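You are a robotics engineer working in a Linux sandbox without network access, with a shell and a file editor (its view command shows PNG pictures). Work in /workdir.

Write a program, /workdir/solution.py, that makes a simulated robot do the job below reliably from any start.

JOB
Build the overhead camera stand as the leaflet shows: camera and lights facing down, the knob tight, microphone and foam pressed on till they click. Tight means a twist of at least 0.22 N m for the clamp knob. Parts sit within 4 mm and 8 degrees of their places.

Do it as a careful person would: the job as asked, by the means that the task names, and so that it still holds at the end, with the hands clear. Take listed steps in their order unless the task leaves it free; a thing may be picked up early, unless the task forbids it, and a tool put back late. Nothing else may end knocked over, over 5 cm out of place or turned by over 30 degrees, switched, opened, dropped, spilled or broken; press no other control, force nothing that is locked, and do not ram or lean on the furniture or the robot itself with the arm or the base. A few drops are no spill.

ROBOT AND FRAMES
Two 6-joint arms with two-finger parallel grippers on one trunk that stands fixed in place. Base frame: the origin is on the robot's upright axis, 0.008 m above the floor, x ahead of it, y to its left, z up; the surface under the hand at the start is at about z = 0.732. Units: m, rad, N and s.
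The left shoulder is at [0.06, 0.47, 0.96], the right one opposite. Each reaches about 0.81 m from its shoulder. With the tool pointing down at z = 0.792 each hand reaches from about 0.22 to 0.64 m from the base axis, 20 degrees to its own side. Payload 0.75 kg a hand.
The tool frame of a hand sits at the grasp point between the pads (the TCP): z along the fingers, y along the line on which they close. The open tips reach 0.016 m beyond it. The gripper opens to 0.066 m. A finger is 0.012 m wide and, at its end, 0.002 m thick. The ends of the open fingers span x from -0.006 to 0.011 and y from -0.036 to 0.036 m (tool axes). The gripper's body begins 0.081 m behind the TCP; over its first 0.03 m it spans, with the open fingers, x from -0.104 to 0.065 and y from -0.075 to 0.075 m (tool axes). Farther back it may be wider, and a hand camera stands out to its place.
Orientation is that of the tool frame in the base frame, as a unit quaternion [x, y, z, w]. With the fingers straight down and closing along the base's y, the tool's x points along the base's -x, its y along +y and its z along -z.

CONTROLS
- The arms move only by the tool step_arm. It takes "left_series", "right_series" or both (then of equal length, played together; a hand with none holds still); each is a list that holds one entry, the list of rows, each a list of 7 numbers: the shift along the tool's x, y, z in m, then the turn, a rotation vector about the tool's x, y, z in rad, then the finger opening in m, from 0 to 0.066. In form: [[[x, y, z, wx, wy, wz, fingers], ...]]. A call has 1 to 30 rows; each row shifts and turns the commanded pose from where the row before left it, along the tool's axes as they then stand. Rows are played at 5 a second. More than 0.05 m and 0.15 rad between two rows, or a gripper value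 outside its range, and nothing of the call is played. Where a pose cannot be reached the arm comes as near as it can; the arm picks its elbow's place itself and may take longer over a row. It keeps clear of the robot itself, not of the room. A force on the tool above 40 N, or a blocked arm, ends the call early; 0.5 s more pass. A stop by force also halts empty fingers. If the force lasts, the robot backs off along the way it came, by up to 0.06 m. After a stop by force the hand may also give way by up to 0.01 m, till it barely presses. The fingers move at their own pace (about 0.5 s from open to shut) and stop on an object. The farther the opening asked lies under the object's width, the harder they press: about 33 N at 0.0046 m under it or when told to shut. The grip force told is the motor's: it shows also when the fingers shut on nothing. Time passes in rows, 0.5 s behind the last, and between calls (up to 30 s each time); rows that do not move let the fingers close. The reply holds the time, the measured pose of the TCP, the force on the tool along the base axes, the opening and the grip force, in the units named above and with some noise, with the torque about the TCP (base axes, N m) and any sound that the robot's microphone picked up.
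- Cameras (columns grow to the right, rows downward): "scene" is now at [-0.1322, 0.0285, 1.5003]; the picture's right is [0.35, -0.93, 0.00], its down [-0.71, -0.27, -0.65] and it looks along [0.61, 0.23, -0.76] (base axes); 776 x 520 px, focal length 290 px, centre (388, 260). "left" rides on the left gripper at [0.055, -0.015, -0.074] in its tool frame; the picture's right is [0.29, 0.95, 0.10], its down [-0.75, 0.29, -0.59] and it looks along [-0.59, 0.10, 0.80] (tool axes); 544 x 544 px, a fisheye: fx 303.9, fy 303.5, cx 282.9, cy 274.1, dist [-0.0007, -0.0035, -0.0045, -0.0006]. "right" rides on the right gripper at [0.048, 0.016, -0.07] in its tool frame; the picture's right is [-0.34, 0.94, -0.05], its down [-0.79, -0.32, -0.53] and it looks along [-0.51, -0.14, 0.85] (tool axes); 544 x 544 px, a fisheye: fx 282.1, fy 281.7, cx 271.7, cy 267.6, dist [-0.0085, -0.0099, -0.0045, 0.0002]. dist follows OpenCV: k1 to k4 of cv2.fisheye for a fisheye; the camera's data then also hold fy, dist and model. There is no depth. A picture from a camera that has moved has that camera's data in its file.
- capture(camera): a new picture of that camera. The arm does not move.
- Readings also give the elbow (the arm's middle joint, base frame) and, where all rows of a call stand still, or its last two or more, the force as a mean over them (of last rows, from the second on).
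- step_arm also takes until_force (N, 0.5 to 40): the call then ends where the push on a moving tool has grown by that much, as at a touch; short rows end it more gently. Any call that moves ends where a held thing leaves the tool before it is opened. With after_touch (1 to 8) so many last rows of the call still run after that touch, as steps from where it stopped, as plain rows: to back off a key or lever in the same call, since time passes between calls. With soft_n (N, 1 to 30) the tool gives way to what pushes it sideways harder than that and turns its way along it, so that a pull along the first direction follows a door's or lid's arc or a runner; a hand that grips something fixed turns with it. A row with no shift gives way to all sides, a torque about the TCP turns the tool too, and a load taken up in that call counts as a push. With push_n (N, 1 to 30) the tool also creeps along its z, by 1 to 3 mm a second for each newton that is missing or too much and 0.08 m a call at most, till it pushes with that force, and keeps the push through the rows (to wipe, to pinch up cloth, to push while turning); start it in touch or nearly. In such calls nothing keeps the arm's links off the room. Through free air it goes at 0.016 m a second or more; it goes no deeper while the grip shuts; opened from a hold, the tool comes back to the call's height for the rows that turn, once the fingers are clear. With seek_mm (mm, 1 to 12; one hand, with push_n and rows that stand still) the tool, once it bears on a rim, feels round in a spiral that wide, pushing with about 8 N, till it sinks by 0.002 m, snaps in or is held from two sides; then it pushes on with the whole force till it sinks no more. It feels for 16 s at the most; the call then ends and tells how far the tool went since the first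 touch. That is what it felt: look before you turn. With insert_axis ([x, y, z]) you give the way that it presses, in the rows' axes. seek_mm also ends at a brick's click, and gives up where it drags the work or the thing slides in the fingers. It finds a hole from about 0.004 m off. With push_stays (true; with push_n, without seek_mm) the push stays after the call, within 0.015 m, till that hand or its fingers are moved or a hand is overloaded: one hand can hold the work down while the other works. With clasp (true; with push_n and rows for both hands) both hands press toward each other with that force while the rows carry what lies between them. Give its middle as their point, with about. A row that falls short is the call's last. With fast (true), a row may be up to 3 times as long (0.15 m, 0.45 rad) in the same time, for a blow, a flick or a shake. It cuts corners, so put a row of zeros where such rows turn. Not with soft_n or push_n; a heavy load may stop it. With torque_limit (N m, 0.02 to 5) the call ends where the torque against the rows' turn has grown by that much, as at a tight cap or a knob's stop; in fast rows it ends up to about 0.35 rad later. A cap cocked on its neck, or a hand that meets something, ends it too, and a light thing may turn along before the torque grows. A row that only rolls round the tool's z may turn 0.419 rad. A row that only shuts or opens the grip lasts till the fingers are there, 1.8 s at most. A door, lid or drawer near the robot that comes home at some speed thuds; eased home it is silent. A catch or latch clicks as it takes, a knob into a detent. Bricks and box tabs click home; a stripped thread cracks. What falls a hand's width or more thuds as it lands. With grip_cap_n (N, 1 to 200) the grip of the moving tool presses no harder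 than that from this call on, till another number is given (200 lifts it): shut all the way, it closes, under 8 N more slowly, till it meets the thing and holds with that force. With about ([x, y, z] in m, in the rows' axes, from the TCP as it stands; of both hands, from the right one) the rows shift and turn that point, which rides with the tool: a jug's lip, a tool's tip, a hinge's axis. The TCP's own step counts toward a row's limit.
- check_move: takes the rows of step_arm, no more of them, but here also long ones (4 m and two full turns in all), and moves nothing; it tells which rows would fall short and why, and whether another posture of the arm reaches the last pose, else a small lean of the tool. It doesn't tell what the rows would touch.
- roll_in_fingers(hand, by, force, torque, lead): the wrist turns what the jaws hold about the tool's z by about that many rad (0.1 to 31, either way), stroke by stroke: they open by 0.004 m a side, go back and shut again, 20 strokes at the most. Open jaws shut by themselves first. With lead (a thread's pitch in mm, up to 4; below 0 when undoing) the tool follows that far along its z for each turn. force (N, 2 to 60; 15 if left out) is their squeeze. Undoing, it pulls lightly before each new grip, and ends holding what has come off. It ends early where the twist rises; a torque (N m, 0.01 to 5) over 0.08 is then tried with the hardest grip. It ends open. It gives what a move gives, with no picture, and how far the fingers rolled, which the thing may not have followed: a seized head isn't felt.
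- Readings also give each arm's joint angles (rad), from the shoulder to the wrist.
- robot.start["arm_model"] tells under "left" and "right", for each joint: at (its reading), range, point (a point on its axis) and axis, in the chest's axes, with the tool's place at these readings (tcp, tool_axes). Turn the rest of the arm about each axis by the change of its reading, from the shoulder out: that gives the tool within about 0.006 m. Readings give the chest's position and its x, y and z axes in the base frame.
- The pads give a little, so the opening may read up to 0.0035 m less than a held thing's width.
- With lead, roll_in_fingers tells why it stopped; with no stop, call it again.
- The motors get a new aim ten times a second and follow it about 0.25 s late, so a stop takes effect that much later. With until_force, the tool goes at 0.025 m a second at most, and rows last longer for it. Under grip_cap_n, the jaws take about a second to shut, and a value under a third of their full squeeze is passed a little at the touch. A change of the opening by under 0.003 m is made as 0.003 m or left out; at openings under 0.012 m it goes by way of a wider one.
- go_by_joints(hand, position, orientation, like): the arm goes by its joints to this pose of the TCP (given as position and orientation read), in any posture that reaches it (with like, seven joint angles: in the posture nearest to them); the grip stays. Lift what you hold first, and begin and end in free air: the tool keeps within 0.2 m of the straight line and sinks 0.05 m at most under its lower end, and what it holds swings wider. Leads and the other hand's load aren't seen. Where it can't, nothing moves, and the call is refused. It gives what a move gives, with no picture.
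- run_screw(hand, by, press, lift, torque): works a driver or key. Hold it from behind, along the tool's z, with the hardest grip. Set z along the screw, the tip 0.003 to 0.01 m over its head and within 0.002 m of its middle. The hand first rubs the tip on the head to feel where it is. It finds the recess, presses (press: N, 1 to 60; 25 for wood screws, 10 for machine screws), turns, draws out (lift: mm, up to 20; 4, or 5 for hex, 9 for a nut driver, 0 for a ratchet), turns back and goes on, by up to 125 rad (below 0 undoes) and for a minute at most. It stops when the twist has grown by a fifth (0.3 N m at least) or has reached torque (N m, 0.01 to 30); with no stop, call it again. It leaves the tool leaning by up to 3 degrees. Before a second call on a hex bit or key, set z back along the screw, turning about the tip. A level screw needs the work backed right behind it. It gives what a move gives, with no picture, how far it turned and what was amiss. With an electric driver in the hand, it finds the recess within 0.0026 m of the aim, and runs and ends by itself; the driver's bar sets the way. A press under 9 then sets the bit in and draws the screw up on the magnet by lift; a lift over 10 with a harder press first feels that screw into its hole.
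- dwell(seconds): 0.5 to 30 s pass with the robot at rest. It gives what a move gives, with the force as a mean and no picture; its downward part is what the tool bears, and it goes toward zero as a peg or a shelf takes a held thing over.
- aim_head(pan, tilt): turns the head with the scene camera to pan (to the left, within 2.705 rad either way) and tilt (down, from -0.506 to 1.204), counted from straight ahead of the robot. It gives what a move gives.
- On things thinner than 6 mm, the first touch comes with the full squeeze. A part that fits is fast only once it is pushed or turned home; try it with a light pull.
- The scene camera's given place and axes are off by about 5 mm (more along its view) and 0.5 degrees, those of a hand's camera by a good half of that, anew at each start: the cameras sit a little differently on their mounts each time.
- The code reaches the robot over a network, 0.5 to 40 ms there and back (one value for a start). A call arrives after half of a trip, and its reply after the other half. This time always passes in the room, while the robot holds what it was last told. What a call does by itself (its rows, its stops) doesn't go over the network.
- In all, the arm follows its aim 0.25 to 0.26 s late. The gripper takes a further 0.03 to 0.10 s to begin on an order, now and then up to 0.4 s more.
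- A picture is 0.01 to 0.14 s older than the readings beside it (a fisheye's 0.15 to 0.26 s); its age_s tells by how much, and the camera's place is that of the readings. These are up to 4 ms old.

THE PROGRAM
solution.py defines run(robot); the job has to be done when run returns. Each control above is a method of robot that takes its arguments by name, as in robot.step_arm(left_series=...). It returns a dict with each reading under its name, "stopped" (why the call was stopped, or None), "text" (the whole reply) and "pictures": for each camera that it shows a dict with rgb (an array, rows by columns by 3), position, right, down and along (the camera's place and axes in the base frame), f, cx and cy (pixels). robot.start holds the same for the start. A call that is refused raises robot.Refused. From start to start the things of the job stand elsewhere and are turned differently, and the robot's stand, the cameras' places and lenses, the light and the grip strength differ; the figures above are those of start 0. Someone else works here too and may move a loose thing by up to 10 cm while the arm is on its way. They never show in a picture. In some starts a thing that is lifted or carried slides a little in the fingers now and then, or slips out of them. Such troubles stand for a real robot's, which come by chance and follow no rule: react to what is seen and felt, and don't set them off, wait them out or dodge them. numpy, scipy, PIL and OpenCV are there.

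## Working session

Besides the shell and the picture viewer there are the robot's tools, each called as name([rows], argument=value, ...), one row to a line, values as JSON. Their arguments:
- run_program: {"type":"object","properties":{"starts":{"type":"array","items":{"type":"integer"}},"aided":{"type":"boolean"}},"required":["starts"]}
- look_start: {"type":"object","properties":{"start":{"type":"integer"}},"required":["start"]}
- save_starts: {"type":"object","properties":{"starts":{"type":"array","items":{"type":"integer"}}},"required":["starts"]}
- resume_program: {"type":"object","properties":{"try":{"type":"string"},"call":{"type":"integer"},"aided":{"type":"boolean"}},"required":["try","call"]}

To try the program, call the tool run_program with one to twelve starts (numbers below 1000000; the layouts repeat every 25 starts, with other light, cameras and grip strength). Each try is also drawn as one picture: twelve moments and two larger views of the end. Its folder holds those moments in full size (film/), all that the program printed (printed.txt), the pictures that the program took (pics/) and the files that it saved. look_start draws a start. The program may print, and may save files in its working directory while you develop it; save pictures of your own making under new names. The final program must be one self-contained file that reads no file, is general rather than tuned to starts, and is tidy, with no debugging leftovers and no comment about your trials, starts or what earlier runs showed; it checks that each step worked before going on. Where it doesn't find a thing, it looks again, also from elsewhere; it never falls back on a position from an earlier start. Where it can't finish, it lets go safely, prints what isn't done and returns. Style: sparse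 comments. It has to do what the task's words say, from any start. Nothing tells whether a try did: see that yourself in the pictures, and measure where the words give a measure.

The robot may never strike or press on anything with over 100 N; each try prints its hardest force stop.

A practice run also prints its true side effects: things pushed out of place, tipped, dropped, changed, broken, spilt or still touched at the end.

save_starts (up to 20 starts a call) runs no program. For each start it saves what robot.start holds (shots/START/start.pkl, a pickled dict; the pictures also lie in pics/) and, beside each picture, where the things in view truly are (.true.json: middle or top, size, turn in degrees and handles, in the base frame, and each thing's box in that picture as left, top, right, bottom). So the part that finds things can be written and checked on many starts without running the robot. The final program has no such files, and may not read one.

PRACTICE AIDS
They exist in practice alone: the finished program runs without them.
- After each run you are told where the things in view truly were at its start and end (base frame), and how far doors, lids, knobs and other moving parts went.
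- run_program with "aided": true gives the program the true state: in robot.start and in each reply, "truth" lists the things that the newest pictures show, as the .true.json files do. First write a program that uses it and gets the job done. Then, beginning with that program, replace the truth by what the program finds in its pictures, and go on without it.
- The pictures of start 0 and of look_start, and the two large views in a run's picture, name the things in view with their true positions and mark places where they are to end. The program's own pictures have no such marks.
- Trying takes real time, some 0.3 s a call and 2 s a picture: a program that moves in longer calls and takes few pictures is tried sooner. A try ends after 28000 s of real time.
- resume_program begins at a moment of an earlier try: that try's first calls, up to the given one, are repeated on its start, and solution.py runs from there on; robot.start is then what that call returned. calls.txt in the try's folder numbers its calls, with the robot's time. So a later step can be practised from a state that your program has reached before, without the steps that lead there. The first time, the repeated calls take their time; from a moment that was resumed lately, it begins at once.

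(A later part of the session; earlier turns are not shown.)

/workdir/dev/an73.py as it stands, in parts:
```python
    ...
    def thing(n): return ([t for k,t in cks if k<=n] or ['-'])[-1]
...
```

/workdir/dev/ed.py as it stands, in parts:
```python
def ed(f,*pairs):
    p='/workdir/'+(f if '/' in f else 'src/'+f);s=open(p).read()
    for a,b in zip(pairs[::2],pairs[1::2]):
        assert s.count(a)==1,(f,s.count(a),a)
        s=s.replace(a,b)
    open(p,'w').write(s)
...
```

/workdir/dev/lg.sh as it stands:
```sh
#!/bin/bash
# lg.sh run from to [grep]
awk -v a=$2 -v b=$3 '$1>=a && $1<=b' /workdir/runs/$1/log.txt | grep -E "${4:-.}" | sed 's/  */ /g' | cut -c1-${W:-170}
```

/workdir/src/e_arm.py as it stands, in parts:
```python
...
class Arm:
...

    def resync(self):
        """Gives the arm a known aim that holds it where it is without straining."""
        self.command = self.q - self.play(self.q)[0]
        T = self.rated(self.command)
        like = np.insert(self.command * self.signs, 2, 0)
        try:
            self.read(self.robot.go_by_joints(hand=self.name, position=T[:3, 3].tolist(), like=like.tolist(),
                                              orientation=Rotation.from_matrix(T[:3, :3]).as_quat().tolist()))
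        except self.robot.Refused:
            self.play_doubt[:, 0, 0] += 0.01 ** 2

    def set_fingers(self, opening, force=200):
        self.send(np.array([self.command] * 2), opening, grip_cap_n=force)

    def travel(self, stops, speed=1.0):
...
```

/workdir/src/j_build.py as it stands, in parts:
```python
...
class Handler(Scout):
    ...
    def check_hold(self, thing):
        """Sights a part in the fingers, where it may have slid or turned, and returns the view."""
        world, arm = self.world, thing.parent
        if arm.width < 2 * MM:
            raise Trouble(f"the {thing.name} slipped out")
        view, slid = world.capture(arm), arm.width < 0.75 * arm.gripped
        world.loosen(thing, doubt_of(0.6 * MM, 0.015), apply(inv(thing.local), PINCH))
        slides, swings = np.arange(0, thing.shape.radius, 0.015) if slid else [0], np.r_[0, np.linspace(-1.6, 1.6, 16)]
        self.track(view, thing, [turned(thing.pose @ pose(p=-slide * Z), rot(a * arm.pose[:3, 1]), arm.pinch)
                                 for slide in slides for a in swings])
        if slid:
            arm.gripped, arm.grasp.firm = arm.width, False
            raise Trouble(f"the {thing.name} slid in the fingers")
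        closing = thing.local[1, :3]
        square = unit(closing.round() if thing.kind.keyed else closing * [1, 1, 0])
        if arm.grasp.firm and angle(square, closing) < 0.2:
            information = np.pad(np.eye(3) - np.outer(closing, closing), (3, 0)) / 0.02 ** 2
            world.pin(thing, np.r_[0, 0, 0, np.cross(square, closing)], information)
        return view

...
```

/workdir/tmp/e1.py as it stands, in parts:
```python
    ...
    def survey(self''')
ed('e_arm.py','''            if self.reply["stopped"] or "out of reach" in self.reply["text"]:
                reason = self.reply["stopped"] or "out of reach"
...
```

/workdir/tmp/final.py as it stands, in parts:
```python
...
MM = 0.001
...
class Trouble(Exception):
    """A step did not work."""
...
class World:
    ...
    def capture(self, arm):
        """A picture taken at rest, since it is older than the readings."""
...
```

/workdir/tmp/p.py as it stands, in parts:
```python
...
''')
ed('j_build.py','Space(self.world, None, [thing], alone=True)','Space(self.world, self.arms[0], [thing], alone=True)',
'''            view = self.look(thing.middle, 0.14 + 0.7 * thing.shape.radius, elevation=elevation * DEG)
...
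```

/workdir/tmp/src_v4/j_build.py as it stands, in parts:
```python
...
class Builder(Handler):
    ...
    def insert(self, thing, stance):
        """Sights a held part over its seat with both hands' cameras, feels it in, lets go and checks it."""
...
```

```bash
cd /workdir && W=200 dev/lg.sh 046_start161 1270 1380 | grep -v "see .* \(base\|spacer\|yoke\|boom\|post\|knob\|light\|battery\|camera\|weight\|foam\|washer\) \|board\|misfit boom" | head -50
```

```text
1272 see 709 r microphone track ok 0.74 n50 s0 [-0.7 -0.4 -0.3 4.1 -9.6 -0.0]
1272 in hand vs plan [-0.1 -0.0 -0.4 1.9 -9.3 0.6]
1272 plan microphone ((right [0.401 -0.211 0.760] lean 17 w 18 0.9) (right [0.401 -0.211 0.760] lean 31 w 18 1.9) (right [0.413 -0.011 0.955] lean 60 w 18 4.3))
1278 see 710 r microphone track ok 0.76 n50 s0 [0.1 -0.0 -0.1 5.1 -3.9 -0.0]
1280 r h 13.8 [-1.9 -0.5 -1.2 -3.5 10.4 1.2] F [0.9 0.9 1.4] w 16.4 
1281 r h 7.0 [-0.7 0.6 0.4 1.7 3.1 5.0] F [0.200 -1.000 1.100] w 16.4 
1282 r h -1.4 [-0.1 1.0 -0.9 0.4 5.1 1.4] F [1.1 0.1 2.0] w 16.4 
1283 r h -3.4 [-1.4 -0.2 -2.7 -1.3 6.9 1.3] F [-4.8 -3.6 6.3] w 16.4 
1286 ===== microphone t 1989 cpu 125
1291 see 714 r microphone recognise foot 7 ok 0.69 n94 s0 [0.3 -1.4 2.0 20.3 11.3 102.0]
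1295 see 719 r microphone track ok 0.63 n131 s3 [0.3 -0.0 -0.5 -13.7 -19.8 -0.1]
1295 see 720 r microphone dispute 0.10 ok 0.80 n93 s0 [-0.5 -0.6 0.3 -33.1 17.2 97.9]
1295 misfit microphone 197.1 -195.9 90.5
1295 plan microphone ((right [0.404 -0.209 0.760] lean 30 w 18 2.3) (right [0.413 -0.011 0.955] lean 60 w 18 4.3))
1301 see 721 r microphone track ok 0.66 n106 s1 [-0.3 -0.3 -0.4 -12.4 -6.4 0.0]
1304 see 722 r microphone track ok 0.74 n92 s0 [-0.1 0.1 -0.1 -3.3 -2.9 0.0]
1307 r at part [0.7 0.1 0.0 5.7 5.5 -3.6] F [-0.500 0.100 1.100] w 32.0 
1308 r closed 17.86 F [0.800 0.300 0.000] w 16.4 
1311 see 723 r microphone track BAD 0.06 n41 s1 [0.6 0.4 -1.1 1.4 -0.3 0.0]
1311 see 724 r microphone rival BAD 0.22 n30 s0 [19.0 -6.4 7.6 -17.3 -1595.4 -10.6]
1311 TROUBLE the microphone slid in the fingers
1312 EVENT None stopped (right hand): the held thing left the tool; the commanded pose is now the measured one
1314 ===== microphone t 2031 cpu 132
1319 lead [0.452 -0.282 0.761] ((0.9 microphone))
1323 see 726 r microphone recognise foot 11 BAD 0.53 n133 s0 
1323 see 727 r microphone recognise foot 11 BAD 0.52 n133 s0 
1323 lead [0.420 -0.200 0.763] ((0.7 microphone))
1327 see 730 r microphone recognise foot 9 ok 0.61 n133 s0 
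1331 see 732 r microphone recognise foot 9 ok 0.52 n133 s0 [0.0 1.1 0.2 6.7 9.1 -86.2]
1335 see 733 r microphone track ok 0.63 n129 s1 [-1.6 0.1 0.5 3.8 12.7 -0.0]
1335 see 734 r microphone dispute 0.09 ok 0.63 n129 s0 [1.5 0.6 -0.8 7.2 -16.6 90.9]
1335 misfit microphone 282.7 -197.0 90.4
1335 plan microphone ((right [0.440 -0.294 0.760] lean 38 w 18 2) (right [0.412 -0.011 0.955] lean 52 w 18 4.2))
1340 see 735 r microphone track ok 0.56 n110 s1 [0.5 0.1 0.4 2.1 -13.4 -0.0]
1343 see 736 r microphone track ok 0.66 n96 s0 [-0.4 0.1 -0.5 0.6 -6.3 -0.0]
1344 r at part [0.0 -0.6 -0.8 0.2 -2.2 -1.5] F [5.7 3.5 -1.3] w 32.0 
1345 r closed 17.86 F [5.5 3.0 -0.1] w 16.8 
1348 see 737 r microphone track ok 0.50 n23 s1 [-1.0 -0.2 -0.2 2.9 21.4 -0.0]
1348 see 738 r microphone rival BAD 0.29 n79 s0 [10.6 8.4 -4.1 -42.6 1183.2 30.1]
1348 in hand vs plan [-1.8 0.1 -0.3 0.7 21.5 -0.6]
1348 plan microphone ((right [0.412 -0.011 0.955] lean 51 w 18 4))
1353 see 739 r microphone track ok 0.47 n23 s0 [0.3 -0.0 0.3 -1.7 -1.3 -0.0]
1353 see 740 r microphone rival BAD 0.36 n53 s0 [-5.9 -9.7 -9.7 40.9 -315.5 -76.0]
1360 see 751 r microphone track BAD 0.36 n23 s0 [0.1 0.0 0.0 0.2 0.8 0.0]
1360 see 752 r microphone rival BAD 0.46 n53 s0 [4.8 14.7 -6.4 24.4 -392.0 -334.8]
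1361 see 775 l microphone track ok 0.45 n101 s0 [0.3 -0.2 0.4 -0.5 6.4 -0.0]
1364 r over 9.9 [0.000 0.000 0.000] [-0.3 -0.1 -0.3 -5.7 1.0 -0.2] F [-1.1 -1.3 0.2] w 16.8 
1365 r h 8.2 [-0.2 -0.3 0.8 -0.2 6.9 -0.8] F [0.900 0.200 1.100] w 16.8 
1366 r h 6.2 [0.6 0.1 -0.0 -2.1 -3.9 -1.0] F [-2.3 -0.3 0.4] w 16.8 
1368 see 776 r microphone track BAD 0.36 n26 s0 [0.1 -0.0 -0.3 2.8 5.9 0.0]
```

```bash
cd /workdir && python3 - <<'E'
import sys; sys.path.insert(0,'dev')
from ed import *
ed('j_build.py','''        if arm.width < 2 * MM:
            raise Trouble(f"the {thing.name} slipped out")
        view, slid = world.capture(arm), arm.width < 0.75 * arm.gripped
''','''        view, slid = world.capture(arm), arm.width < 0.75 * arm.gripped
        if arm.width < 2 * MM:
            raise Trouble(f"the {thing.name} slipped out")
''')
ed('e_arm.py','''    def resync(self):
''','''    def resync(self, again=True):
''','''            self.play_doubt[:, 0, 0] += 0.01 ** 2
''','''            self.play_doubt[:, 0, 0] += 0.01 ** 2
        else:
            if again and self.reply["stopped"]:
                self.resync(again=False)
''')
E
./mk.sh dev/main.py; python3 dev/final.py; rm -rf tmp/src_v11; cp -r src tmp/src_v11
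```

```text
2409 lines; longest 128 ; over 120: 26
```

run_program(starts=[193,151,153,154,157,159,160,162,163,164,169,172])

```text
start 193: the program ran to its end; ended at 3716 s after 2133 calls; force stops 0; side effects: stand lamp0 on the floor; picture: runs/047_start193/film.png
truly, at the start (base frame, m): stand base middle [0.442, 0.152, 0.775], turned -86.0 degrees; post middle [0.578, 0.15, 0.752], turned -79.0 degrees; lamp yoke middle [0.564, 0.509, 0.753], turned -71.0 degrees; spacer block middle [0.31, -0.052, 0.741], turned -92.0 degrees; boom middle [0.472, -0.015, 0.765], turned 86.0 degrees; washer middle [0.432, 0.38, 0.751], turned -82.0 degrees; counterweight middle [0.414, 0.3, 0.751], turned -67.0 degrees; camera middle [0.489, -0.105, 0.756], turned -131.0 degrees; puck light middle [0.417, 0.502, 0.756], turned -162.0 degrees; puck light middle [0.316, 0.373, 0.756], turned 8.0 degrees; spare battery middle [0.628, -0.078, 0.751], turned 34.0 degrees; clamp knob middle [0.336, 0.519, 0.752], turned -113.0 degrees; microphone middle [0.657, -0.266, 0.743], turned -167.0 degrees; foam windshield middle [0.377, -0.131, 0.754], turned -143.0 degrees; camera stand board middle [0.483, 0.161, 0.743], turned -85.0 degrees
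truly, at the end (base frame, m): stand base middle [0.442, 0.152, 0.775], turned -86.0 degrees; post middle [0.501, 0.156, 0.861], turned -86.0 degrees; lamp yoke middle [0.461, 0.153, 0.909], turned -86.0 degrees; spacer block middle [0.5, 0.155, 0.926], turned -86.0 degrees; boom middle [0.474, 0.154, 0.948], turned -87.0 degrees; washer middle [0.5, 0.155, 0.956], turned -21.0 degrees; counterweight middle [0.553, 0.158, 0.95], turned 26.0 degrees; camera middle [0.405, 0.15, 0.948], turned -87.0 degrees; puck light middle [0.225, 0.19, 0.008], turned 52.0 degrees; puck light middle [0.658, 0.117, 0.752], turned 176.0 degrees; spare battery middle [0.506, 0.097, 0.765], turned 94.0 degrees; clamp knob middle [0.5, 0.155, 0.967], turned -162.0 degrees; microphone middle [0.454, 0.153, 0.959], turned -93.0 degrees; foam windshield middle [0.454, 0.153, 0.979], turned 143.0 degrees
Stopped: the first light isn't mounted: it can't be found.
Not done: first light, second light.

start 151: the program ran to its end; ended at 1011 s after 654 calls; force stops 0; side effects: none; picture: runs/047_start151/film.png
truly, at the start (base frame, m): stand base middle [0.455, 0.028, 0.789], turned 146.0 degrees; post middle [0.625, 0.028, 0.766], turned -36.0 degrees; lamp yoke middle [0.645, 0.285, 0.774], turned 71.0 degrees; spacer block middle [0.603, 0.391, 0.764], turned -67.0 degrees; boom middle [0.494, -0.14, 0.779], turned -89.0 degrees; washer middle [0.55, 0.261, 0.765], turned 80.0 degrees; counterweight middle [0.39, 0.239, 0.758], turned 79.0 degrees; camera middle [0.342, -0.145, 0.763], turned -68.0 degrees; puck light middle [0.528, 0.197, 0.77], turned 54.0 degrees; puck light middle [0.489, 0.257, 0.77], turned 109.0 degrees; spare battery middle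 [0.356, -0.26, 0.764], turned -50.0 degrees; clamp knob middle [0.368, 0.18, 0.759], turned -30.0 degrees; microphone middle [0.628, -0.346, 0.765], turned 105.0 degrees; foam windshield middle [0.552, -0.414, 0.761], turned 165.0 degrees; camera stand board middle [0.554, 0.035, 0.757], turned -98.0 degrees
truly, at the end (base frame, m): stand base middle [0.455, 0.027, 0.789], turned 146.0 degrees; post middle [0.42, -0.021, 0.873], turned 56.0 degrees; lamp yoke middle [0.441, 0.011, 0.919], turned 146.0 degrees; spacer block middle [0.419, -0.021, 0.937], turned -124.0 degrees; boom middle [0.432, 0.0, 0.958], turned 146.0 degrees; washer middle [0.418, -0.021, 0.965], turned 103.0 degrees; counterweight middle [0.39, 0.239, 0.758], turned 79.0 degrees; camera middle [0.342, -0.145, 0.763], turned -68.0 degrees; puck light middle [0.528, 0.197, 0.77], turned 54.0 degrees; puck light middle [0.489, 0.257, 0.77], turned 109.0 degrees; spare battery middle [0.355, -0.26, 0.764], turned -50.0 degrees; clamp knob middle [0.417, -0.021, 0.984], turned 57.0 degrees; microphone middle [0.627, -0.346, 0.765], turned -176.0 degrees; foam windshield middle [0.552, -0.414, 0.761], turned 165.0 degrees
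Stopped: the knob isn't tight: the knob isn't where it was.
Not done: knob, battery, weight, camera, first light, second light, microphone, foam.

start 153: the program ran to its end; ended at 2418 s after 1537 calls; force stops 0; side effects: none; picture: runs/047_start153/film.png
truly, at the start (base frame, m): stand base middle [0.479, -0.037, 0.777], turned -105.0 degrees; post middle [0.648, -0.077, 0.754], turned -54.0 degrees; lamp yoke middle [0.701, 0.269, 0.757], turned -28.0 degrees; spacer block middle [0.619, 0.156, 0.751], turned 158.0 degrees; boom middle [0.388, -0.377, 0.76], turned -151.0 degrees; washer middle [0.536, 0.183, 0.753], turned 81.0 degrees; counterweight middle [0.421, 0.138, 0.753], turned 60.0 degrees; camera middle [0.628, -0.301, 0.759], turned 36.0 degrees; puck light middle [0.512, 0.336, 0.758], turned -109.0 degrees; puck light middle [0.429, 0.194, 0.758], turned -179.0 degrees; spare battery middle [0.348, -0.23, 0.751], turned -160.0 degrees; clamp knob middle [0.525, 0.11, 0.754], turned -147.0 degrees; microphone middle [0.446, -0.175, 0.753], turned -59.0 degrees; foam windshield middle [0.518, -0.405, 0.757], turned 112.0 degrees; camera stand board middle [0.543, -0.042, 0.745], turned -97.0 degrees
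truly, at the end (base frame, m): stand base middle [0.48, -0.037, 0.777], turned -105.0 degrees; post middle [0.536, -0.052, 0.863], turned -15.0 degrees; lamp yoke middle [0.498, -0.041, 0.91], turned -105.0 degrees; spacer block middle [0.536, -0.052, 0.928], turned -106.0 degrees; boom middle [0.511, -0.045, 0.949], turned -106.0 degrees; washer middle [0.536, -0.052, 0.957], turned 161.0 degrees; counterweight middle [0.587, -0.066, 0.951], turned 95.0 degrees; camera middle [0.444, -0.026, 0.949], turned -106.0 degrees; puck light middle [0.487, 0.04, 0.911], turned 86.0 degrees; puck light middle [0.446, -0.107, 0.911], turned -120.0 degrees; spare battery middle [0.522, -0.11, 0.766], turned 75.0 degrees; clamp knob middle [0.535, -0.052, 0.968], turned -24.0 degrees; microphone middle [0.491, -0.039, 0.96], turned -97.0 degrees; foam windshield middle [0.491, -0.039, 0.98], turned 112.0 degrees
The stand is built.

start 154: the program ran to its end; ended at 2035 s after 1342 calls; force stops 0; side effects: none; picture: runs/047_start154/film.png
truly, at the start (base frame, m): stand base middle [0.429, 0.036, 0.78], turned -91.0 degrees; post middle [0.574, 0.014, 0.757], turned -47.0 degrees; lamp yoke middle [0.635, 0.35, 0.762], turned 15.0 degrees; spacer block middle [0.545, 0.238, 0.754], turned -108.0 degrees; boom middle [0.471, -0.128, 0.767], turned -83.0 degrees; washer middle [0.451, 0.268, 0.755], turned 97.0 degrees; counterweight middle [0.453, 0.446, 0.752], turned -79.0 degrees; camera middle [0.382, -0.323, 0.761], turned -19.0 degrees; puck light middle [0.318, 0.287, 0.757], turned 48.0 degrees; puck light middle [0.382, 0.249, 0.761], turned -155.0 degrees; spare battery middle [0.486, -0.309, 0.756], turned -5.0 degrees; clamp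 knob middle [0.516, 0.178, 0.757], turned 24.0 degrees; microphone middle [0.489, -0.187, 0.756], turned 133.0 degrees; foam windshield middle [0.621, -0.186, 0.759], turned -92.0 degrees; camera stand board middle [0.483, 0.035, 0.748], turned -91.0 degrees
truly, at the end (base frame, m): stand base middle [0.429, 0.037, 0.78], turned -91.0 degrees; post middle [0.489, 0.035, 0.868], turned -91.0 degrees; lamp yoke middle [0.448, 0.036, 0.916], turned -92.0 degrees; spacer block middle [0.489, 0.035, 0.934], turned 179.0 degrees; boom middle [0.462, 0.036, 0.956], turned -92.0 degrees; washer middle [0.489, 0.035, 0.964], turned -84.0 degrees; counterweight middle [0.543, 0.033, 0.958], turned 172.0 degrees; camera middle [0.391, 0.039, 0.956], turned -92.0 degrees; puck light middle [0.413, -0.041, 0.917], turned 146.0 degrees; puck light middle [0.418, 0.115, 0.917], turned -69.0 degrees; spare battery middle [0.489, -0.025, 0.769], turned -91.0 degrees; clamp knob middle [0.488, 0.035, 0.975], turned 118.0 degrees; microphone middle [0.442, 0.037, 0.967], turned -95.0 degrees; foam windshield middle [0.441, 0.037, 0.987], turned -94.0 degrees
The stand is built.

start 157: the program ran to its end; ended at 1975 s after 1261 calls; force stops 0; side effects: none; picture: runs/047_start157/film.png
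truly, at the start (base frame, m): stand base middle [0.4, 0.119, 0.777], turned -149.0 degrees; post middle [0.578, 0.11, 0.754], turned -63.0 degrees; lamp yoke middle [0.508, 0.451, 0.76], turned 111.0 degrees; spacer block middle [0.628, 0.393, 0.744], turned -159.0 degrees; boom middle [0.448, -0.048, 0.766], turned -88.0 degrees; washer middle [0.423, 0.336, 0.753], turned -116.0 degrees; counterweight middle [0.64, 0.162, 0.749], turned -82.0 degrees; camera middle [0.501, -0.288, 0.751], turned 40.0 degrees; puck light middle [0.383, 0.417, 0.758], turned -128.0 degrees; puck light middle [0.6, 0.302, 0.758], turned 11.0 degrees; spare battery middle [0.617, -0.117, 0.753], turned -35.0 degrees; clamp knob middle [0.361, 0.276, 0.754], turned -129.0 degrees; microphone middle [0.309, -0.088, 0.745], turned 146.0 degrees; foam windshield middle [0.36, -0.15, 0.756], turned -11.0 degrees; camera stand board middle [0.474, 0.116, 0.745], turned -86.0 degrees
truly, at the end (base frame, m): stand base middle [0.4, 0.119, 0.777], turned -150.0 degrees; post middle [0.429, 0.069, 0.862], turned 30.0 degrees; lamp yoke middle [0.409, 0.104, 0.908], turned -150.0 degrees; spacer block middle [0.429, 0.07, 0.926], turned 120.0 degrees; boom middle [0.416, 0.092, 0.947], turned -150.0 degrees; washer middle [0.429, 0.069, 0.955], turned 71.0 degrees; counterweight middle [0.456, 0.024, 0.949], turned -103.0 degrees; camera middle [0.382, 0.152, 0.947], turned -150.0 degrees; puck light middle [0.459, 0.17, 0.909], turned 172.0 degrees; puck light middle [0.328, 0.093, 0.909], turned 41.0 degrees; spare battery middle [0.378, 0.039, 0.765], turned 30.0 degrees; clamp knob middle [0.429, 0.07, 0.966], turned -45.0 degrees; microphone middle [0.406, 0.109, 0.958], turned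 -142.0 degrees; foam windshield middle [0.406, 0.109, 0.977], turned 79.0 degrees
The stand is built.

start 159: the program ran to its end; ended at 2321 s after 1598 calls; force stops 0; side effects: none; picture: runs/047_start159/film.png
truly, at the start (base frame, m): stand base middle [0.469, 0.001, 0.788], turned -96.0 degrees; post middle [0.614, -0.022, 0.766], turned -69.0 degrees; lamp yoke middle [0.615, 0.206, 0.773], turned -88.0 degrees; spacer block middle [0.437, 0.207, 0.763], turned 87.0 degrees; boom middle [0.568, -0.178, 0.777], turned 87.0 degrees; washer middle [0.512, 0.22, 0.764], turned 81.0 degrees; counterweight middle [0.375, 0.274, 0.757], turned -19.0 degrees; camera middle [0.422, -0.193, 0.771], turned -49.0 degrees; puck light middle [0.423, 0.418, 0.762], turned -9.0 degrees; puck light middle [0.376, 0.211, 0.762], turned 174.0 degrees; spare battery middle [0.445, -0.303, 0.765], turned -167.0 degrees; clamp knob middle [0.477, 0.389, 0.758], turned 59.0 degrees; microphone middle [0.346, -0.048, 0.757], turned -19.0 degrees; foam windshield middle [0.574, -0.368, 0.768], turned -174.0 degrees; camera stand board middle [0.521, -0.004, 0.757], turned -96.0 degrees
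truly, at the end (base frame, m): stand base middle [0.469, 0.001, 0.788], turned -96.0 degrees; post middle [0.527, -0.005, 0.872], turned -6.0 degrees; lamp yoke middle [0.487, -0.001, 0.918], turned -97.0 degrees; spacer block middle [0.526, -0.005, 0.936], turned 173.0 degrees; boom middle [0.501, -0.002, 0.957], turned -97.0 degrees; washer middle [0.526, -0.006, 0.964], turned 165.0 degrees; counterweight middle [0.578, -0.012, 0.958], turned 178.0 degrees; camera middle [0.432, 0.007, 0.957], turned -97.0 degrees; puck light middle [0.448, -0.072, 0.919], turned -141.0 degrees; puck light middle [0.465, 0.077, 0.919], turned 90.0 degrees; spare battery middle [0.521, -0.064, 0.777], turned 83.0 degrees; clamp knob middle [0.526, -0.005, 0.975], turned 152.0 degrees; microphone middle [0.481, 0.0, 0.968], turned -98.0 degrees; foam windshield middle [0.481, 0.0, 0.986], turned 152.0 degrees
The stand is built.

start 160: the program ran to its end; ended at 2101 s after 1344 calls; force stops 0; side effects: none; picture: runs/047_start160/film.png
truly, at the start (base frame, m): stand base middle [0.432, -0.025, 0.781], turned -175.0 degrees; post middle [0.592, -0.025, 0.759], turned -39.0 degrees; lamp yoke middle [0.658, 0.291, 0.763], turned -178.0 degrees; spacer block middle [0.476, 0.293, 0.756], turned -101.0 degrees; boom middle [0.484, -0.269, 0.768], turned 139.0 degrees; washer middle [0.477, 0.194, 0.757], turned -58.0 degrees; counterweight middle [0.405, 0.281, 0.758], turned 119.0 degrees; camera middle [0.408, -0.39, 0.763], turned 42.0 degrees; puck light middle [0.312, 0.141, 0.755], turned -123.0 degrees; puck light middle [0.331, 0.36, 0.755], turned -3.0 degrees; spare battery middle [0.623, -0.289, 0.758], turned 58.0 degrees; clamp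 knob middle [0.631, 0.079, 0.759], turned -120.0 degrees; microphone middle [0.401, -0.242, 0.758], turned -174.0 degrees; foam windshield middle [0.63, -0.182, 0.761], turned -73.0 degrees; camera stand board middle [0.504, -0.03, 0.75], turned -92.0 degrees
truly, at the end (base frame, m): stand base middle [0.432, -0.024, 0.781], turned -175.0 degrees; post middle [0.438, -0.082, 0.866], turned 95.0 degrees; lamp yoke middle [0.434, -0.043, 0.913], turned -175.0 degrees; spacer block middle [0.438, -0.082, 0.93], turned -85.0 degrees; boom middle [0.435, -0.056, 0.951], turned -175.0 degrees; washer middle [0.437, -0.081, 0.959], turned -19.0 degrees; counterweight middle [0.442, -0.133, 0.953], turned 147.0 degrees; camera middle [0.43, 0.013, 0.951], turned -175.0 degrees; puck light middle [0.508, -0.004, 0.913], turned -143.0 degrees; puck light middle [0.356, -0.017, 0.913], turned -143.0 degrees; spare battery middle [0.379, -0.089, 0.771], turned -175.0 degrees; clamp knob middle [0.438, -0.081, 0.97], turned 167.0 degrees; microphone middle [0.434, -0.036, 0.962], turned -169.0 degrees; foam windshield middle [0.434, -0.036, 0.981], turned -53.0 degrees
The stand is built.

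start 162: the program ran to its end; ended at 3502 s after 2184 calls; force stops 0; side effects: stand lamp1 is still touched; picture: runs/047_start162/film.png
truly, at the start (base frame, m): stand base middle [0.38, 0.112, 0.778], turned -94.0 degrees; post middle [0.526, 0.078, 0.755], turned -54.0 degrees; lamp yoke middle [0.499, 0.38, 0.763], turned 77.0 degrees; spacer block middle [0.406, 0.255, 0.752], turned 73.0 degrees; boom middle [0.332, -0.238, 0.767], turned -8.0 degrees; washer middle [0.389, 0.326, 0.754], turned -106.0 degrees; counterweight middle [0.324, 0.327, 0.754], turned -37.0 degrees; camera middle [0.559, -0.12, 0.76], turned 71.0 degrees; puck light middle [0.253, 0.44, 0.755], turned -141.0 degrees; puck light middle [0.351, 0.457, 0.759], turned 137.0 degrees; spare battery middle [0.425, -0.073, 0.754], turned 103.0 degrees; clamp knob middle [0.366, 0.392, 0.755], turned 63.0 degrees; microphone middle [0.501, -0.125, 0.754], turned -123.0 degrees; foam windshield middle [0.457, -0.348, 0.75], turned -148.0 degrees; painting t-shirt middle [0.554, -0.704, 0.764], its own corners (two of the hem, then the upper outer ends) [[0.572, -0.711, 0.739], [0.536, -0.654, 0.739], [0.512, -0.619, 0.743], [0.623, -0.775, 0.739]], the middle of its top edge [0.549, -0.59, 0.739], 24% lying open; camera stand board middle [0.423, 0.101, 0.746], turned -89.0 degrees
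truly, at the end (base frame, m): stand base middle [0.38, 0.113, 0.778], turned -94.0 degrees; post middle [0.439, 0.108, 0.865], turned -94.0 degrees; lamp yoke middle [0.398, 0.11, 0.912], turned -94.0 degrees; spacer block middle [0.438, 0.107, 0.93], turned 85.0 degrees; boom middle [0.412, 0.109, 0.952], turned -95.0 degrees; washer middle [0.438, 0.107, 0.959], turned 109.0 degrees; counterweight middle [0.491, 0.103, 0.954], turned 148.0 degrees; camera middle [0.341, 0.115, 0.952], turned -95.0 degrees; puck light middle [0.36, 0.036, 0.912], turned 4.0 degrees; puck light middle [-0.013, 0.18, 0.846], turned -17.0 degrees; spare battery middle [0.435, 0.049, 0.768], turned 86.0 degrees; clamp knob middle [0.438, 0.107, 0.97], turned -80.0 degrees; microphone middle [0.392, 0.111, 0.963], turned -75.0 degrees; foam windshield middle [0.392, 0.111, 0.982], turned 174.0 degrees
Stopped: the second light isn't mounted: it can't be found.
Not done: second light.

start 163: the program ran to its end; ended at 2125 s after 1391 calls; force stops 0; side effects: none; picture: runs/047_start163/film.png
truly, at the start (base frame, m): stand base middle [0.374, -0.02, 0.773], turned -97.0 degrees; post middle [0.553, -0.032, 0.75], turned 41.0 degrees; lamp yoke middle [0.652, 0.304, 0.752], turned 97.0 degrees; spacer block middle [0.37, 0.237, 0.747], turned 161.0 degrees; boom middle [0.416, -0.167, 0.762], turned -84.0 degrees; washer middle [0.448, 0.228, 0.748], turned -113.0 degrees; counterweight middle [0.307, 0.13, 0.746], turned -102.0 degrees; camera middle [0.445, -0.318, 0.754], turned -160.0 degrees; puck light middle [0.415, 0.432, 0.751], turned -33.0 degrees; puck light middle [0.586, 0.144, 0.754], turned -93.0 degrees; spare battery middle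 [0.544, -0.278, 0.749], turned -134.0 degrees; clamp knob middle [0.5, 0.023, 0.75], turned -28.0 degrees; microphone middle [0.396, -0.236, 0.749], turned 21.0 degrees; foam windshield middle [0.325, -0.353, 0.752], turned 132.0 degrees; camera stand board middle [0.46, -0.004, 0.74], turned -96.0 degrees
truly, at the end (base frame, m): stand base middle [0.373, -0.02, 0.773], turned -97.0 degrees; post middle [0.434, -0.027, 0.862], turned 83.0 degrees; lamp yoke middle [0.392, -0.022, 0.911], turned -98.0 degrees; spacer block middle [0.433, -0.027, 0.929], turned -98.0 degrees; boom middle [0.406, -0.023, 0.951], turned -98.0 degrees; washer middle [0.433, -0.028, 0.959], turned 71.0 degrees; counterweight middle [0.487, -0.036, 0.953], turned 36.0 degrees; camera middle [0.336, -0.013, 0.951], turned -98.0 degrees; puck light middle [0.348, -0.096, 0.911], turned -83.0 degrees; puck light middle [0.37, 0.061, 0.911], turned -176.0 degrees; spare battery middle [0.427, -0.088, 0.762], turned -97.0 degrees; clamp knob middle [0.433, -0.027, 0.97], turned 20.0 degrees; microphone middle [0.386, -0.02, 0.963], turned -96.0 degrees; foam windshield middle [0.386, -0.02, 0.983], turned 64.0 degrees
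The stand is built.

start 164: the program ran to its end; ended at 2024 s after 1299 calls; force stops 0; side effects: none; picture: runs/047_start164/film.png
truly, at the start (base frame, m): stand base middle [0.417, 0.077, 0.79], turned -82.0 degrees; post middle [0.564, 0.078, 0.767], turned -77.0 degrees; lamp yoke middle [0.578, 0.361, 0.773], turned -32.0 degrees; spacer block middle [0.389, 0.323, 0.764], turned -106.0 degrees; boom middle [0.388, -0.095, 0.778], turned -85.0 degrees; washer middle [0.432, 0.29, 0.765], turned 102.0 degrees; counterweight middle [0.278, 0.124, 0.758], turned 26.0 degrees; camera middle [0.401, -0.257, 0.771], turned 9.0 degrees; puck light middle [0.357, 0.207, 0.771], turned 99.0 degrees; puck light middle [0.28, 0.424, 0.768], turned 97.0 degrees; spare battery middle [0.569, -0.248, 0.766], turned 24.0 degrees; clamp knob middle [0.618, 0.197, 0.767], turned -141.0 degrees; microphone middle [0.494, -0.314, 0.766], turned 121.0 degrees; foam windshield middle [0.596, 0.019, 0.769], turned 13.0 degrees; camera stand board middle [0.461, 0.061, 0.757], turned -91.0 degrees
truly, at the end (base frame, m): stand base middle [0.417, 0.077, 0.79], turned -82.0 degrees; post middle [0.476, 0.085, 0.878], turned 8.0 degrees; lamp yoke middle [0.436, 0.079, 0.925], turned -83.0 degrees; spacer block middle [0.476, 0.084, 0.943], turned 7.0 degrees; boom middle [0.45, 0.081, 0.965], turned -83.0 degrees; washer middle [0.476, 0.084, 0.973], turned -140.0 degrees; counterweight middle [0.53, 0.091, 0.967], turned -109.0 degrees; camera middle [0.38, 0.073, 0.965], turned -83.0 degrees; puck light middle [0.414, -0.003, 0.926], turned 121.0 degrees; puck light middle [0.393, 0.152, 0.926], turned 158.0 degrees; spare battery middle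 [0.485, 0.025, 0.78], turned 97.0 degrees; clamp knob middle [0.476, 0.085, 0.984], turned -155.0 degrees; microphone middle [0.429, 0.078, 0.977], turned -67.0 degrees; foam windshield middle [0.429, 0.078, 0.996], turned 34.0 degrees
The stand is built.

start 169: the program ran to its end; ended at 2387 s after 1547 calls; force stops 0; side effects: none; picture: runs/047_start169/film.png
truly, at the start (base frame, m): stand base middle [0.473, -0.016, 0.777], turned -98.0 degrees; post middle [0.61, -0.03, 0.754], turned 45.0 degrees; lamp yoke middle [0.624, 0.297, 0.76], turned 102.0 degrees; spacer block middle [0.344, -0.074, 0.743], turned -129.0 degrees; boom middle [0.477, -0.164, 0.766], turned 79.0 degrees; washer middle [0.495, 0.225, 0.752], turned -79.0 degrees; counterweight middle [0.38, 0.141, 0.753], turned 82.0 degrees; camera middle [0.476, -0.257, 0.758], turned 50.0 degrees; puck light middle [0.525, 0.177, 0.758], turned 16.0 degrees; puck light middle [0.383, 0.407, 0.75], turned -179.0 degrees; spare battery middle [0.665, -0.293, 0.752], turned 41.0 degrees; clamp knob middle [0.525, 0.333, 0.754], turned -93.0 degrees; microphone middle [0.608, -0.383, 0.753], turned 101.0 degrees; foam windshield middle [0.502, -0.375, 0.756], turned 40.0 degrees; camera stand board middle [0.521, 0.001, 0.745], turned -92.0 degrees
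truly, at the end (base frame, m): stand base middle [0.473, -0.016, 0.777], turned -98.0 degrees; post middle [0.531, -0.024, 0.862], turned 82.0 degrees; lamp yoke middle [0.492, -0.017, 0.909], turned -98.0 degrees; spacer block middle [0.531, -0.023, 0.926], turned -9.0 degrees; boom middle [0.505, -0.019, 0.948], turned -99.0 degrees; washer middle [0.531, -0.023, 0.955], turned -131.0 degrees; counterweight middle [0.583, -0.031, 0.949], turned 102.0 degrees; camera middle [0.436, -0.008, 0.948], turned -99.0 degrees; puck light middle [0.449, -0.088, 0.91], turned 37.0 degrees; puck light middle [0.472, 0.062, 0.909], turned 11.0 degrees; spare battery middle [0.525, -0.083, 0.766], turned 82.0 degrees; clamp knob middle [0.531, -0.023, 0.966], turned -45.0 degrees; microphone middle [0.486, -0.016, 0.959], turned -71.0 degrees; foam windshield middle [0.485, -0.016, 0.978], turned 46.0 degrees
The stand is built.

start 172: the program ran to its end; ended at 1827 s after 1131 calls; force stops 0; side effects: none; picture: runs/047_start172/film.png
truly, at the start (base frame, m): stand base middle [0.456, 0.103, 0.791], turned -1.0 degrees; post middle [0.585, 0.06, 0.767], turned -56.0 degrees; lamp yoke middle [0.606, 0.414, 0.774], turned 101.0 degrees; spacer block middle [0.344, 0.257, 0.761], turned -10.0 degrees; boom middle [0.488, -0.099, 0.78], turned -92.0 degrees; washer middle [0.48, 0.302, 0.766], turned 78.0 degrees; counterweight middle [0.491, 0.431, 0.766], turned 22.0 degrees; camera middle [0.324, -0.16, 0.767], turned 13.0 degrees; puck light middle [0.346, 0.329, 0.767], turned 93.0 degrees; puck light middle [0.335, 0.389, 0.763], turned -22.0 degrees; spare battery middle [0.434, -0.279, 0.766], turned -125.0 degrees; clamp knob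 middle [0.436, 0.347, 0.767], turned 115.0 degrees; microphone middle [0.615, -0.297, 0.766], turned -175.0 degrees; foam windshield middle [0.636, -0.138, 0.77], turned -91.0 degrees; camera stand board middle [0.506, 0.07, 0.758], turned -92.0 degrees
truly, at the end (base frame, m): stand base middle [0.456, 0.102, 0.791], turned -1.0 degrees; post middle [0.458, 0.162, 0.877], turned -91.0 degrees; lamp yoke middle [0.457, 0.121, 0.925], turned -1.0 degrees; spacer block middle [0.458, 0.161, 0.943], turned 89.0 degrees; boom middle [0.457, 0.135, 0.965], turned -2.0 degrees; washer middle [0.458, 0.161, 0.972], turned -68.0 degrees; counterweight middle [0.459, 0.215, 0.966], turned -11.0 degrees; camera middle [0.454, 0.064, 0.964], turned -2.0 degrees; puck light middle [0.534, 0.086, 0.926], turned 178.0 degrees; puck light middle [0.378, 0.091, 0.925], turned 138.0 degrees; spare battery middle [0.518, 0.16, 0.779], turned -1.0 degrees; clamp knob middle [0.457, 0.161, 0.983], turned 76.0 degrees; microphone middle [0.615, -0.298, 0.766], turned -175.0 degrees; foam windshield middle [0.636, -0.139, 0.77], turned -91.0 degrees
Stopped: the right arm stopped: out of reach.
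Not done: microphone, foam.
```

```bash
cd /workdir; for s in 193 151 162 172; do echo "== $s"; grep "=====\|TROUBLE\|EVENT\|FORCE\|REFUSED" runs/047_start$s/log.txt | cut -c1-150 | awk '{printf "%s; ", $0} END{print ""}' | sed 's/===== //g; s/ t [0-9]* cpu [0-9]*//g; s/the commanded pose is now the measured one//g'; done
```

```text
== 193
67 post; 141 yoke; 226 spacer; 244 TROUBLE the spacer isn't where it was; 246 spacer; 324 boom; 369 boom; 441 washer; 496 knob; 556 tighten; 754 battery; 815 weight; 869 camera; 927 first light; 982 second light; 1073 microphone; 1122 EVENT thud, thud, thud None; 1123 EVENT thud None; 1131 EVENT snap None; 1137 foam; 1186 EVENT snap None; 1312 first light; 1463 TROUBLE no grasp brings it to its place; 1465 first light; 1700 first light; 2133 END; 
== 151
63 post; 76 TROUBLE the post isn't where it was; 78 post; 114 post; 174 yoke; 251 spacer; 336 boom; 377 boom; 440 washer; 499 knob; 572 tighten; 581 TROUBLE the knob isn't where it was; 595 tighten; 600 TROUBLE the knob isn't where it was; 614 tighten; 619 TROUBLE the knob isn't where it was; 633 tighten; 638 TROUBLE the knob isn't where it was; 654 END; 
== 162
69 post; 131 yoke; 207 spacer; 279 boom; 347 washer; 407 knob; 471 tighten; 691 battery; 765 weight; 823 camera; 864 camera; 924 first light; 978 second light; 1073 microphone; 1140 EVENT thud, thud None; 1147 EVENT snap None; 1153 foam; 1182 TROUBLE the foam or its place has shifted; 1187 foam; 1192 TROUBLE the foam or its place has shifted; 1197 foam; 1264 EVENT snap None; 1406 first light; 1455 second light; 1575 TROUBLE no grasp brings it to its place; 1577 second light; 1585 TROUBLE no grasp brings it to its place; 1587 second light; 1817 second light; 1993 TROUBLE no grasp brings it to its place; 1995 second light; 2184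 END; 
== 172
65 post; 124 yoke; 206 spacer; 271 boom; 310 boom; 382 washer; 439 knob; 503 tighten; 718 battery; 756 battery; 864 weight; 922 camera; 939 TROUBLE the camera isn't where it was; 941 camera; 1004 first light; 1065 second light; 1131 END; 
```

```bash
cd /workdir && W=160 dev/lg.sh 047_start193 1100 1135 | grep -v "see .* \(base\|spacer\|post\|knob\|battery\|foam\|washer\) \|board" | head -50; echo; W=160 dev/lg.sh 047_start162 1120 1150 | grep -v "see .* \(base\|spacer\|post\|knob\|battery\|foam\|washer\) \|board" | head -50
```

```text
1103 see 884 r microphone track ok 0.61 n79 s0 [-0.2 -0.0 -0.3 1.3 -11.1 0.0]
1103 see 885 r microphone rival BAD 0.61 n80 s0 [-0.4 -0.1 -0.5 0.9 -15.1 -10.6]
1103 see 887 r yoke track ok 0.91 n36 s0 [0.2 -0.2 0.5 0.9 1.6 1.4]
1103 see 888 r boom track ok 0.66 n67 s1 [-0.3 -0.3 -0.2 0.3 -2.1 -4.2]
1103 see 890 r first light track BAD 0.37 n30 s1 [-0.2 -0.2 0.2 2.3 -2.8 -1.2]
1103 see 891 r second light track ok 0.80 n47 s1 [0.0 0.3 0.3 -2.1 -2.6 -1.4]
1103 see 892 r weight track ok 0.84 n60 s1 [0.2 0.1 0.4 -0.6 1.6 -0.1]
1103 see 893 r camera track ok 0.63 n58 s2 [0.1 0.3 -0.4 2.2 -0.5 -0.4]
1110 see 894 r microphone track ok 0.62 n79 s0 [-0.0 0.0 0.1 2.8 -4.5 0.0]
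1110 see 895 r microphone rival BAD 0.63 n78 s0 [1.4 0.1 1.6 -2.3 7.4 -15.3]
1110 see 897 r yoke track ok 0.92 n45 s0 [0.2 -0.1 0.2 -0.0 1.2 1.1]
1110 see 898 r boom track ok 0.55 n62 s1 [-0.0 0.0 0.1 -5.3 -0.5 -0.7]
1110 see 900 r first light track BAD 0.36 n30 s1 [-0.3 -0.3 0.2 4.5 -4.0 -1.1]
1110 see 901 r second light track ok 0.71 n81 s1 [0.0 0.3 -0.1 2.8 -4.3 -0.9]
1110 see 902 r weight track ok 0.80 n92 s0 [-0.1 -0.1 0.1 4.0 1.4 0.8]
1110 see 903 r camera track BAD 0.42 n115 s1 [0.2 0.1 -0.2 2.4 0.3 1.7]
1111 see 906 l yoke track ok 0.61 n186 s2 [-0.0 -0.0 0.0 0.3 -5.2 0.8]
1111 see 908 l boom track ok 0.63 n200 s1 [-0.1 -0.3 0.3 0.4 -0.3 1.6]
1111 see 912 l second light track ok 0.66 n125 s2 [0.1 -0.2 0.5 1.3 9.4 0.6]
1111 see 913 l weight track ok 0.56 n97 s0 [-0.1 -0.1 -0.0 0.8 1.7 0.1]
1111 see 914 l camera track ok 0.69 n147 s2 [-0.1 -0.1 0.4 4.5 -0.4 0.7]
1111 see 915 l microphone track ok 0.49 n102 s1 [-0.3 -0.2 -0.1 0.8 -4.7 -0.3]
1115 r over 9.6 [0.000 0.000 0.000] [-0.0 -0.0 0.1 5.2 3.7 0.3] F [3.7 2.5 -0.7] w 15.6 
1116 r h 7.5 [-0.1 -1.0 -1.8 -3.1 -4.8 3.1] F [-0.100 0.700 0.700] w 15.6 
1117 r h 5.5 [-0.0 -0.1 -2.7 -5.3 -5.9 -0.6] F [0.900 0.500 -0.200] w 15.6 
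1118 r h 3.5 [0.0 -0.4 -1.1 -6.7 -4.2 -1.6] F [2.0 0.6 0.8] w 15.6 
1120 see 916 r microphone track ok 0.63 n78 s0 [0.1 0.0 0.2 -0.3 1.4 -0.0]
1120 see 917 r microphone rival BAD 0.62 n79 s0 [0.2 0.0 0.3 0.8 3.8 -33.7]
1120 see 919 r yoke track ok 0.90 n50 s1 [-0.0 -0.1 0.3 0.2 1.3 0.5]
1120 see 920 r boom track ok 0.52 n96 s1 [-0.0 0.1 0.2 -1.6 -1.1 0.8]
1120 see 923 r first light track BAD 0.31 n28 s2 [-0.3 -0.2 0.2 3.4 -4.8 -0.4]
1120 see 924 r second light track ok 0.67 n80 s0 [0.2 0.1 0.1 1.1 -1.9 -0.3]
1120 see 925 r weight track ok 0.80 n90 s0 [0.1 -0.1 0.1 0.7 1.2 0.1]
1120 see 926 r camera track ok 0.45 n135 s5 [0.1 0.3 -0.3 2.1 0.7 0.7]
1120 entered 0.2 4.6 0.5
1121 r h 1.0 [-0.5 -1.0 -4.1 -11.1 -3.2 5.3] F [0.900 0.100 1.000] w 15.6 
1122 EVENT thud, thud, thud None
1122 r h -1.5 [-1.2 0.1 -4.6 -11.7 -0.6 2.0] F [-0.2 -1.2 1.8] w 15.8 thud, thud, thud
1123 EVENT thud None
1123 r h -4.0 [-0.8 -0.3 -6.8 -12.0 0.2 -0.4] F [-5.3 -7.4 3.6] w 15.8 thud
1124 r h -6.5 [-0.9 -0.9 -9.4 -16.5 3.3 -1.1] F [-3.1 -3.8 4.9] w 15.8 
1125 r h -0.1 [-0.1 -0.1 -3.2 -11.0 -7.4 0.4] F [4.5 4.5 -0.7] w 15.8 
1126 r h -2.6 [-0.3 -0.6 -5.2 -9.7 0.9 -0.8] F [-4.1 -4.9 5.6] w 15.8 
1127 r press [0.9 2.9 10.4] F [-4.6 -7.4 3.3] w 15.8 
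1128 r press [1.4 2.6 13.6] F [1.7 1.4 9.5] w 15.8 
1129 r press [1.0 2.1 15.5] F [3.6 3.7 12.0] w 15.8 
1130 r press [0.6 1.8 8.4] F [-3.5 -4.3 14.8] w 15.8 
1131 EVENT snap None
1131 r press [0.6 1.0 4.2] F [1.9 1.5 17.8] w 15.8 snap

1120 r h 0.3 [-0.8 -2.0 -9.2 -19.1 5.3 -0.8] F [-0.9 -0.9 6.0] w 15.8 
1121 r h -2.2 [-1.0 -3.5 -11.5 -22.8 6.8 3.8] F [0.4 0.6 7.0] w 15.8 
1125 see 916 r microphone track ok 0.44 n80 s9 [-0.8 -0.3 1.1 -19.4 -25.9 -0.0]
1125 see 917 r microphone rival ok 0.54 n82 s0 [-0.6 -0.2 -0.1 19.8 -102.2 3.1]
1125 see 919 r yoke track ok 0.84 n54 s1 [0.1 0.2 0.4 -1.2 1.2 14.2]
1125 see 920 r boom track ok 0.64 n27 s0 [-0.2 -0.1 0.2 -0.0 -1.7 -0.9]
1125 see 922 r second light track ok 0.70 n66 s0 [0.1 0.0 -0.0 -1.2 0.2 0.3]
1125 see 923 r weight track ok 0.84 n37 s0 [-0.0 -0.1 0.1 1.1 -0.7 0.4]
1125 see 924 r camera track ok 0.53 n150 s1 [-0.0 -0.1 -0.0 4.5 1.9 -3.5]
1126 see 927 l yoke track ok 0.62 n199 s3 [-0.4 -0.3 -0.0 1.7 -3.3 -2.9]
1126 see 929 l boom track ok 0.64 n272 s2 [-0.2 -0.2 0.0 -0.9 -2.6 3.7]
1126 see 933 l second light track ok 0.67 n108 s1 [-0.2 -0.1 0.3 -4.0 2.5 -0.4]
1126 see 934 l weight track ok 0.61 n98 s0 [-0.1 -0.1 -0.0 -1.4 -2.8 -0.0]
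1126 see 935 l camera track ok 0.63 n213 s1 [0.0 -0.0 0.1 -1.5 -1.9 1.1]
1126 see 936 l microphone track ok 0.50 n89 s0 [0.1 0.1 0.3 1.4 -3.1 0.1]
1135 r over 9.7 [0.000 0.000 0.000] [0.2 0.5 1.6 6.5 -1.3 -5.3] F [-0.800 0.400 0.000] w 15.8 
1136 r h 6.1 [-0.6 -0.6 -0.5 3.8 -1.6 0.0] F [0.5 0.0 1.5] w 15.8 
1138 see 937 r microphone track ok 0.56 n81 s0 [0.1 0.0 0.2 -3.1 2.9 -0.0]
1138 see 938 r microphone rival BAD 0.60 n81 s0 [1.5 0.7 1.8 -8.1 16.6 379.5]
1138 see 940 r yoke track ok 0.82 n38 s1 [0.2 0.1 0.3 0.4 1.3 2.1]
1138 see 941 r boom track ok 0.62 n29 s2 [-0.2 -0.1 0.2 -1.0 -1.4 -1.2]
1138 see 943 r second light track ok 0.64 n42 s0 [0.2 0.0 0.1 0.0 -0.9 0.1]
1138 see 944 r weight track ok 0.87 n32 s1 [0.1 -0.1 -0.0 1.6 1.2 -0.2]
1138 see 945 r camera track ok 0.46 n174 s4 [-0.3 0.2 -0.1 1.6 1.0 -1.9]
1138 entered 0.7 7.0 0.1
1139 r h 1.0 [-1.5 -0.0 -0.6 0.3 -0.8 6.6] F [-0.3 0.3 1.3] w 15.8 
1140 EVENT thud, thud None
1140 r h -1.4 [-0.4 -1.0 -2.9 -7.8 0.6 6.1] F [1.6 0.4 3.0] w 16.0 thud, thud
1141 r h -3.4 [-0.3 -0.5 -4.8 -8.3 1.2 0.4] F [-4.4 -3.6 3.2] w 16.0 
1142 r h -5.9 [-0.7 -1.0 -7.3 -12.7 4.3 1.1] F [-1.2 -1.1 4.7] w 16.0 
1143 r press [1.2 1.3 13.3] F [-0.8 -0.4 4.7] w 16.0 
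1144 r press [1.3 1.1 13.4] F [-0.9 -2.3 9.8] w 16.0 
1145 r press [1.1 1.0 15.5] F [-0.5 -1.4 11.9] w 16.0 
1146 r press [1.2 0.9 18.9] F [0.7 1.2 13.3] w 16.0 
1147 EVENT snap None
1147 r press [0.3 -0.3 8.8] F [0.0 -0.6 15.0] w 15.8 snap
```

```bash
cd /workdir && ls runs/047_start162 runs/047_start162/film | head -50; tail -5 runs/047_start162/printed.txt; grep -l "thud" runs/0[234]*/log.txt | while read f; do awk -v r=$(dirname $f) '/=====/{cur=$3" "$4} /EVENT/ && /thud/ && !/left the tool/{s=s" "$1":"cur} END{if(s) print r, s}' $f; done | cut -c1-200
```

```text
runs/047_start162:
calls.txt
ck
dbg
film
film.png
log.txt
pics
printed.txt
rec.pkl
solution.py

runs/047_start162/film:
00_0s.png
01_71s.png
02_183s.png
03_466s.png
04_808s.png
05_1105s.png
06_1511s.png
07_1997s.png
08_2464s.png
09_2863s.png
10_3185s.png
11_3502s.png
Stopped: the second light isn't mounted: it can't be found.
Not done: second light.
runs/021_start56  1571:foam t
runs/021_start60  824:weight t 825:weight t
runs/021_start70  1186:weight t
runs/023_start60  814:
runs/025_start60  809:
runs/026_start60  813:
runs/027_start60  826:
runs/028_start60  828: 829:
runs/029_start60  825: 826:
runs/032_start106  1934:microphone t 1935:microphone t
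runs/032_start121  1074:second light
runs/035_start121  100:post t
runs/035_start93  1069:second light
runs/036_start143  1060:second light 1064:second light
runs/040_start143  1024:
runs/043_start168  1109:second light 1110:second light 1112:second light 1113:second light 1115:second light 1120:second light
runs/047_start162  1140:microphone t
runs/047_start193  1122:microphone t 1123:microphone t
```

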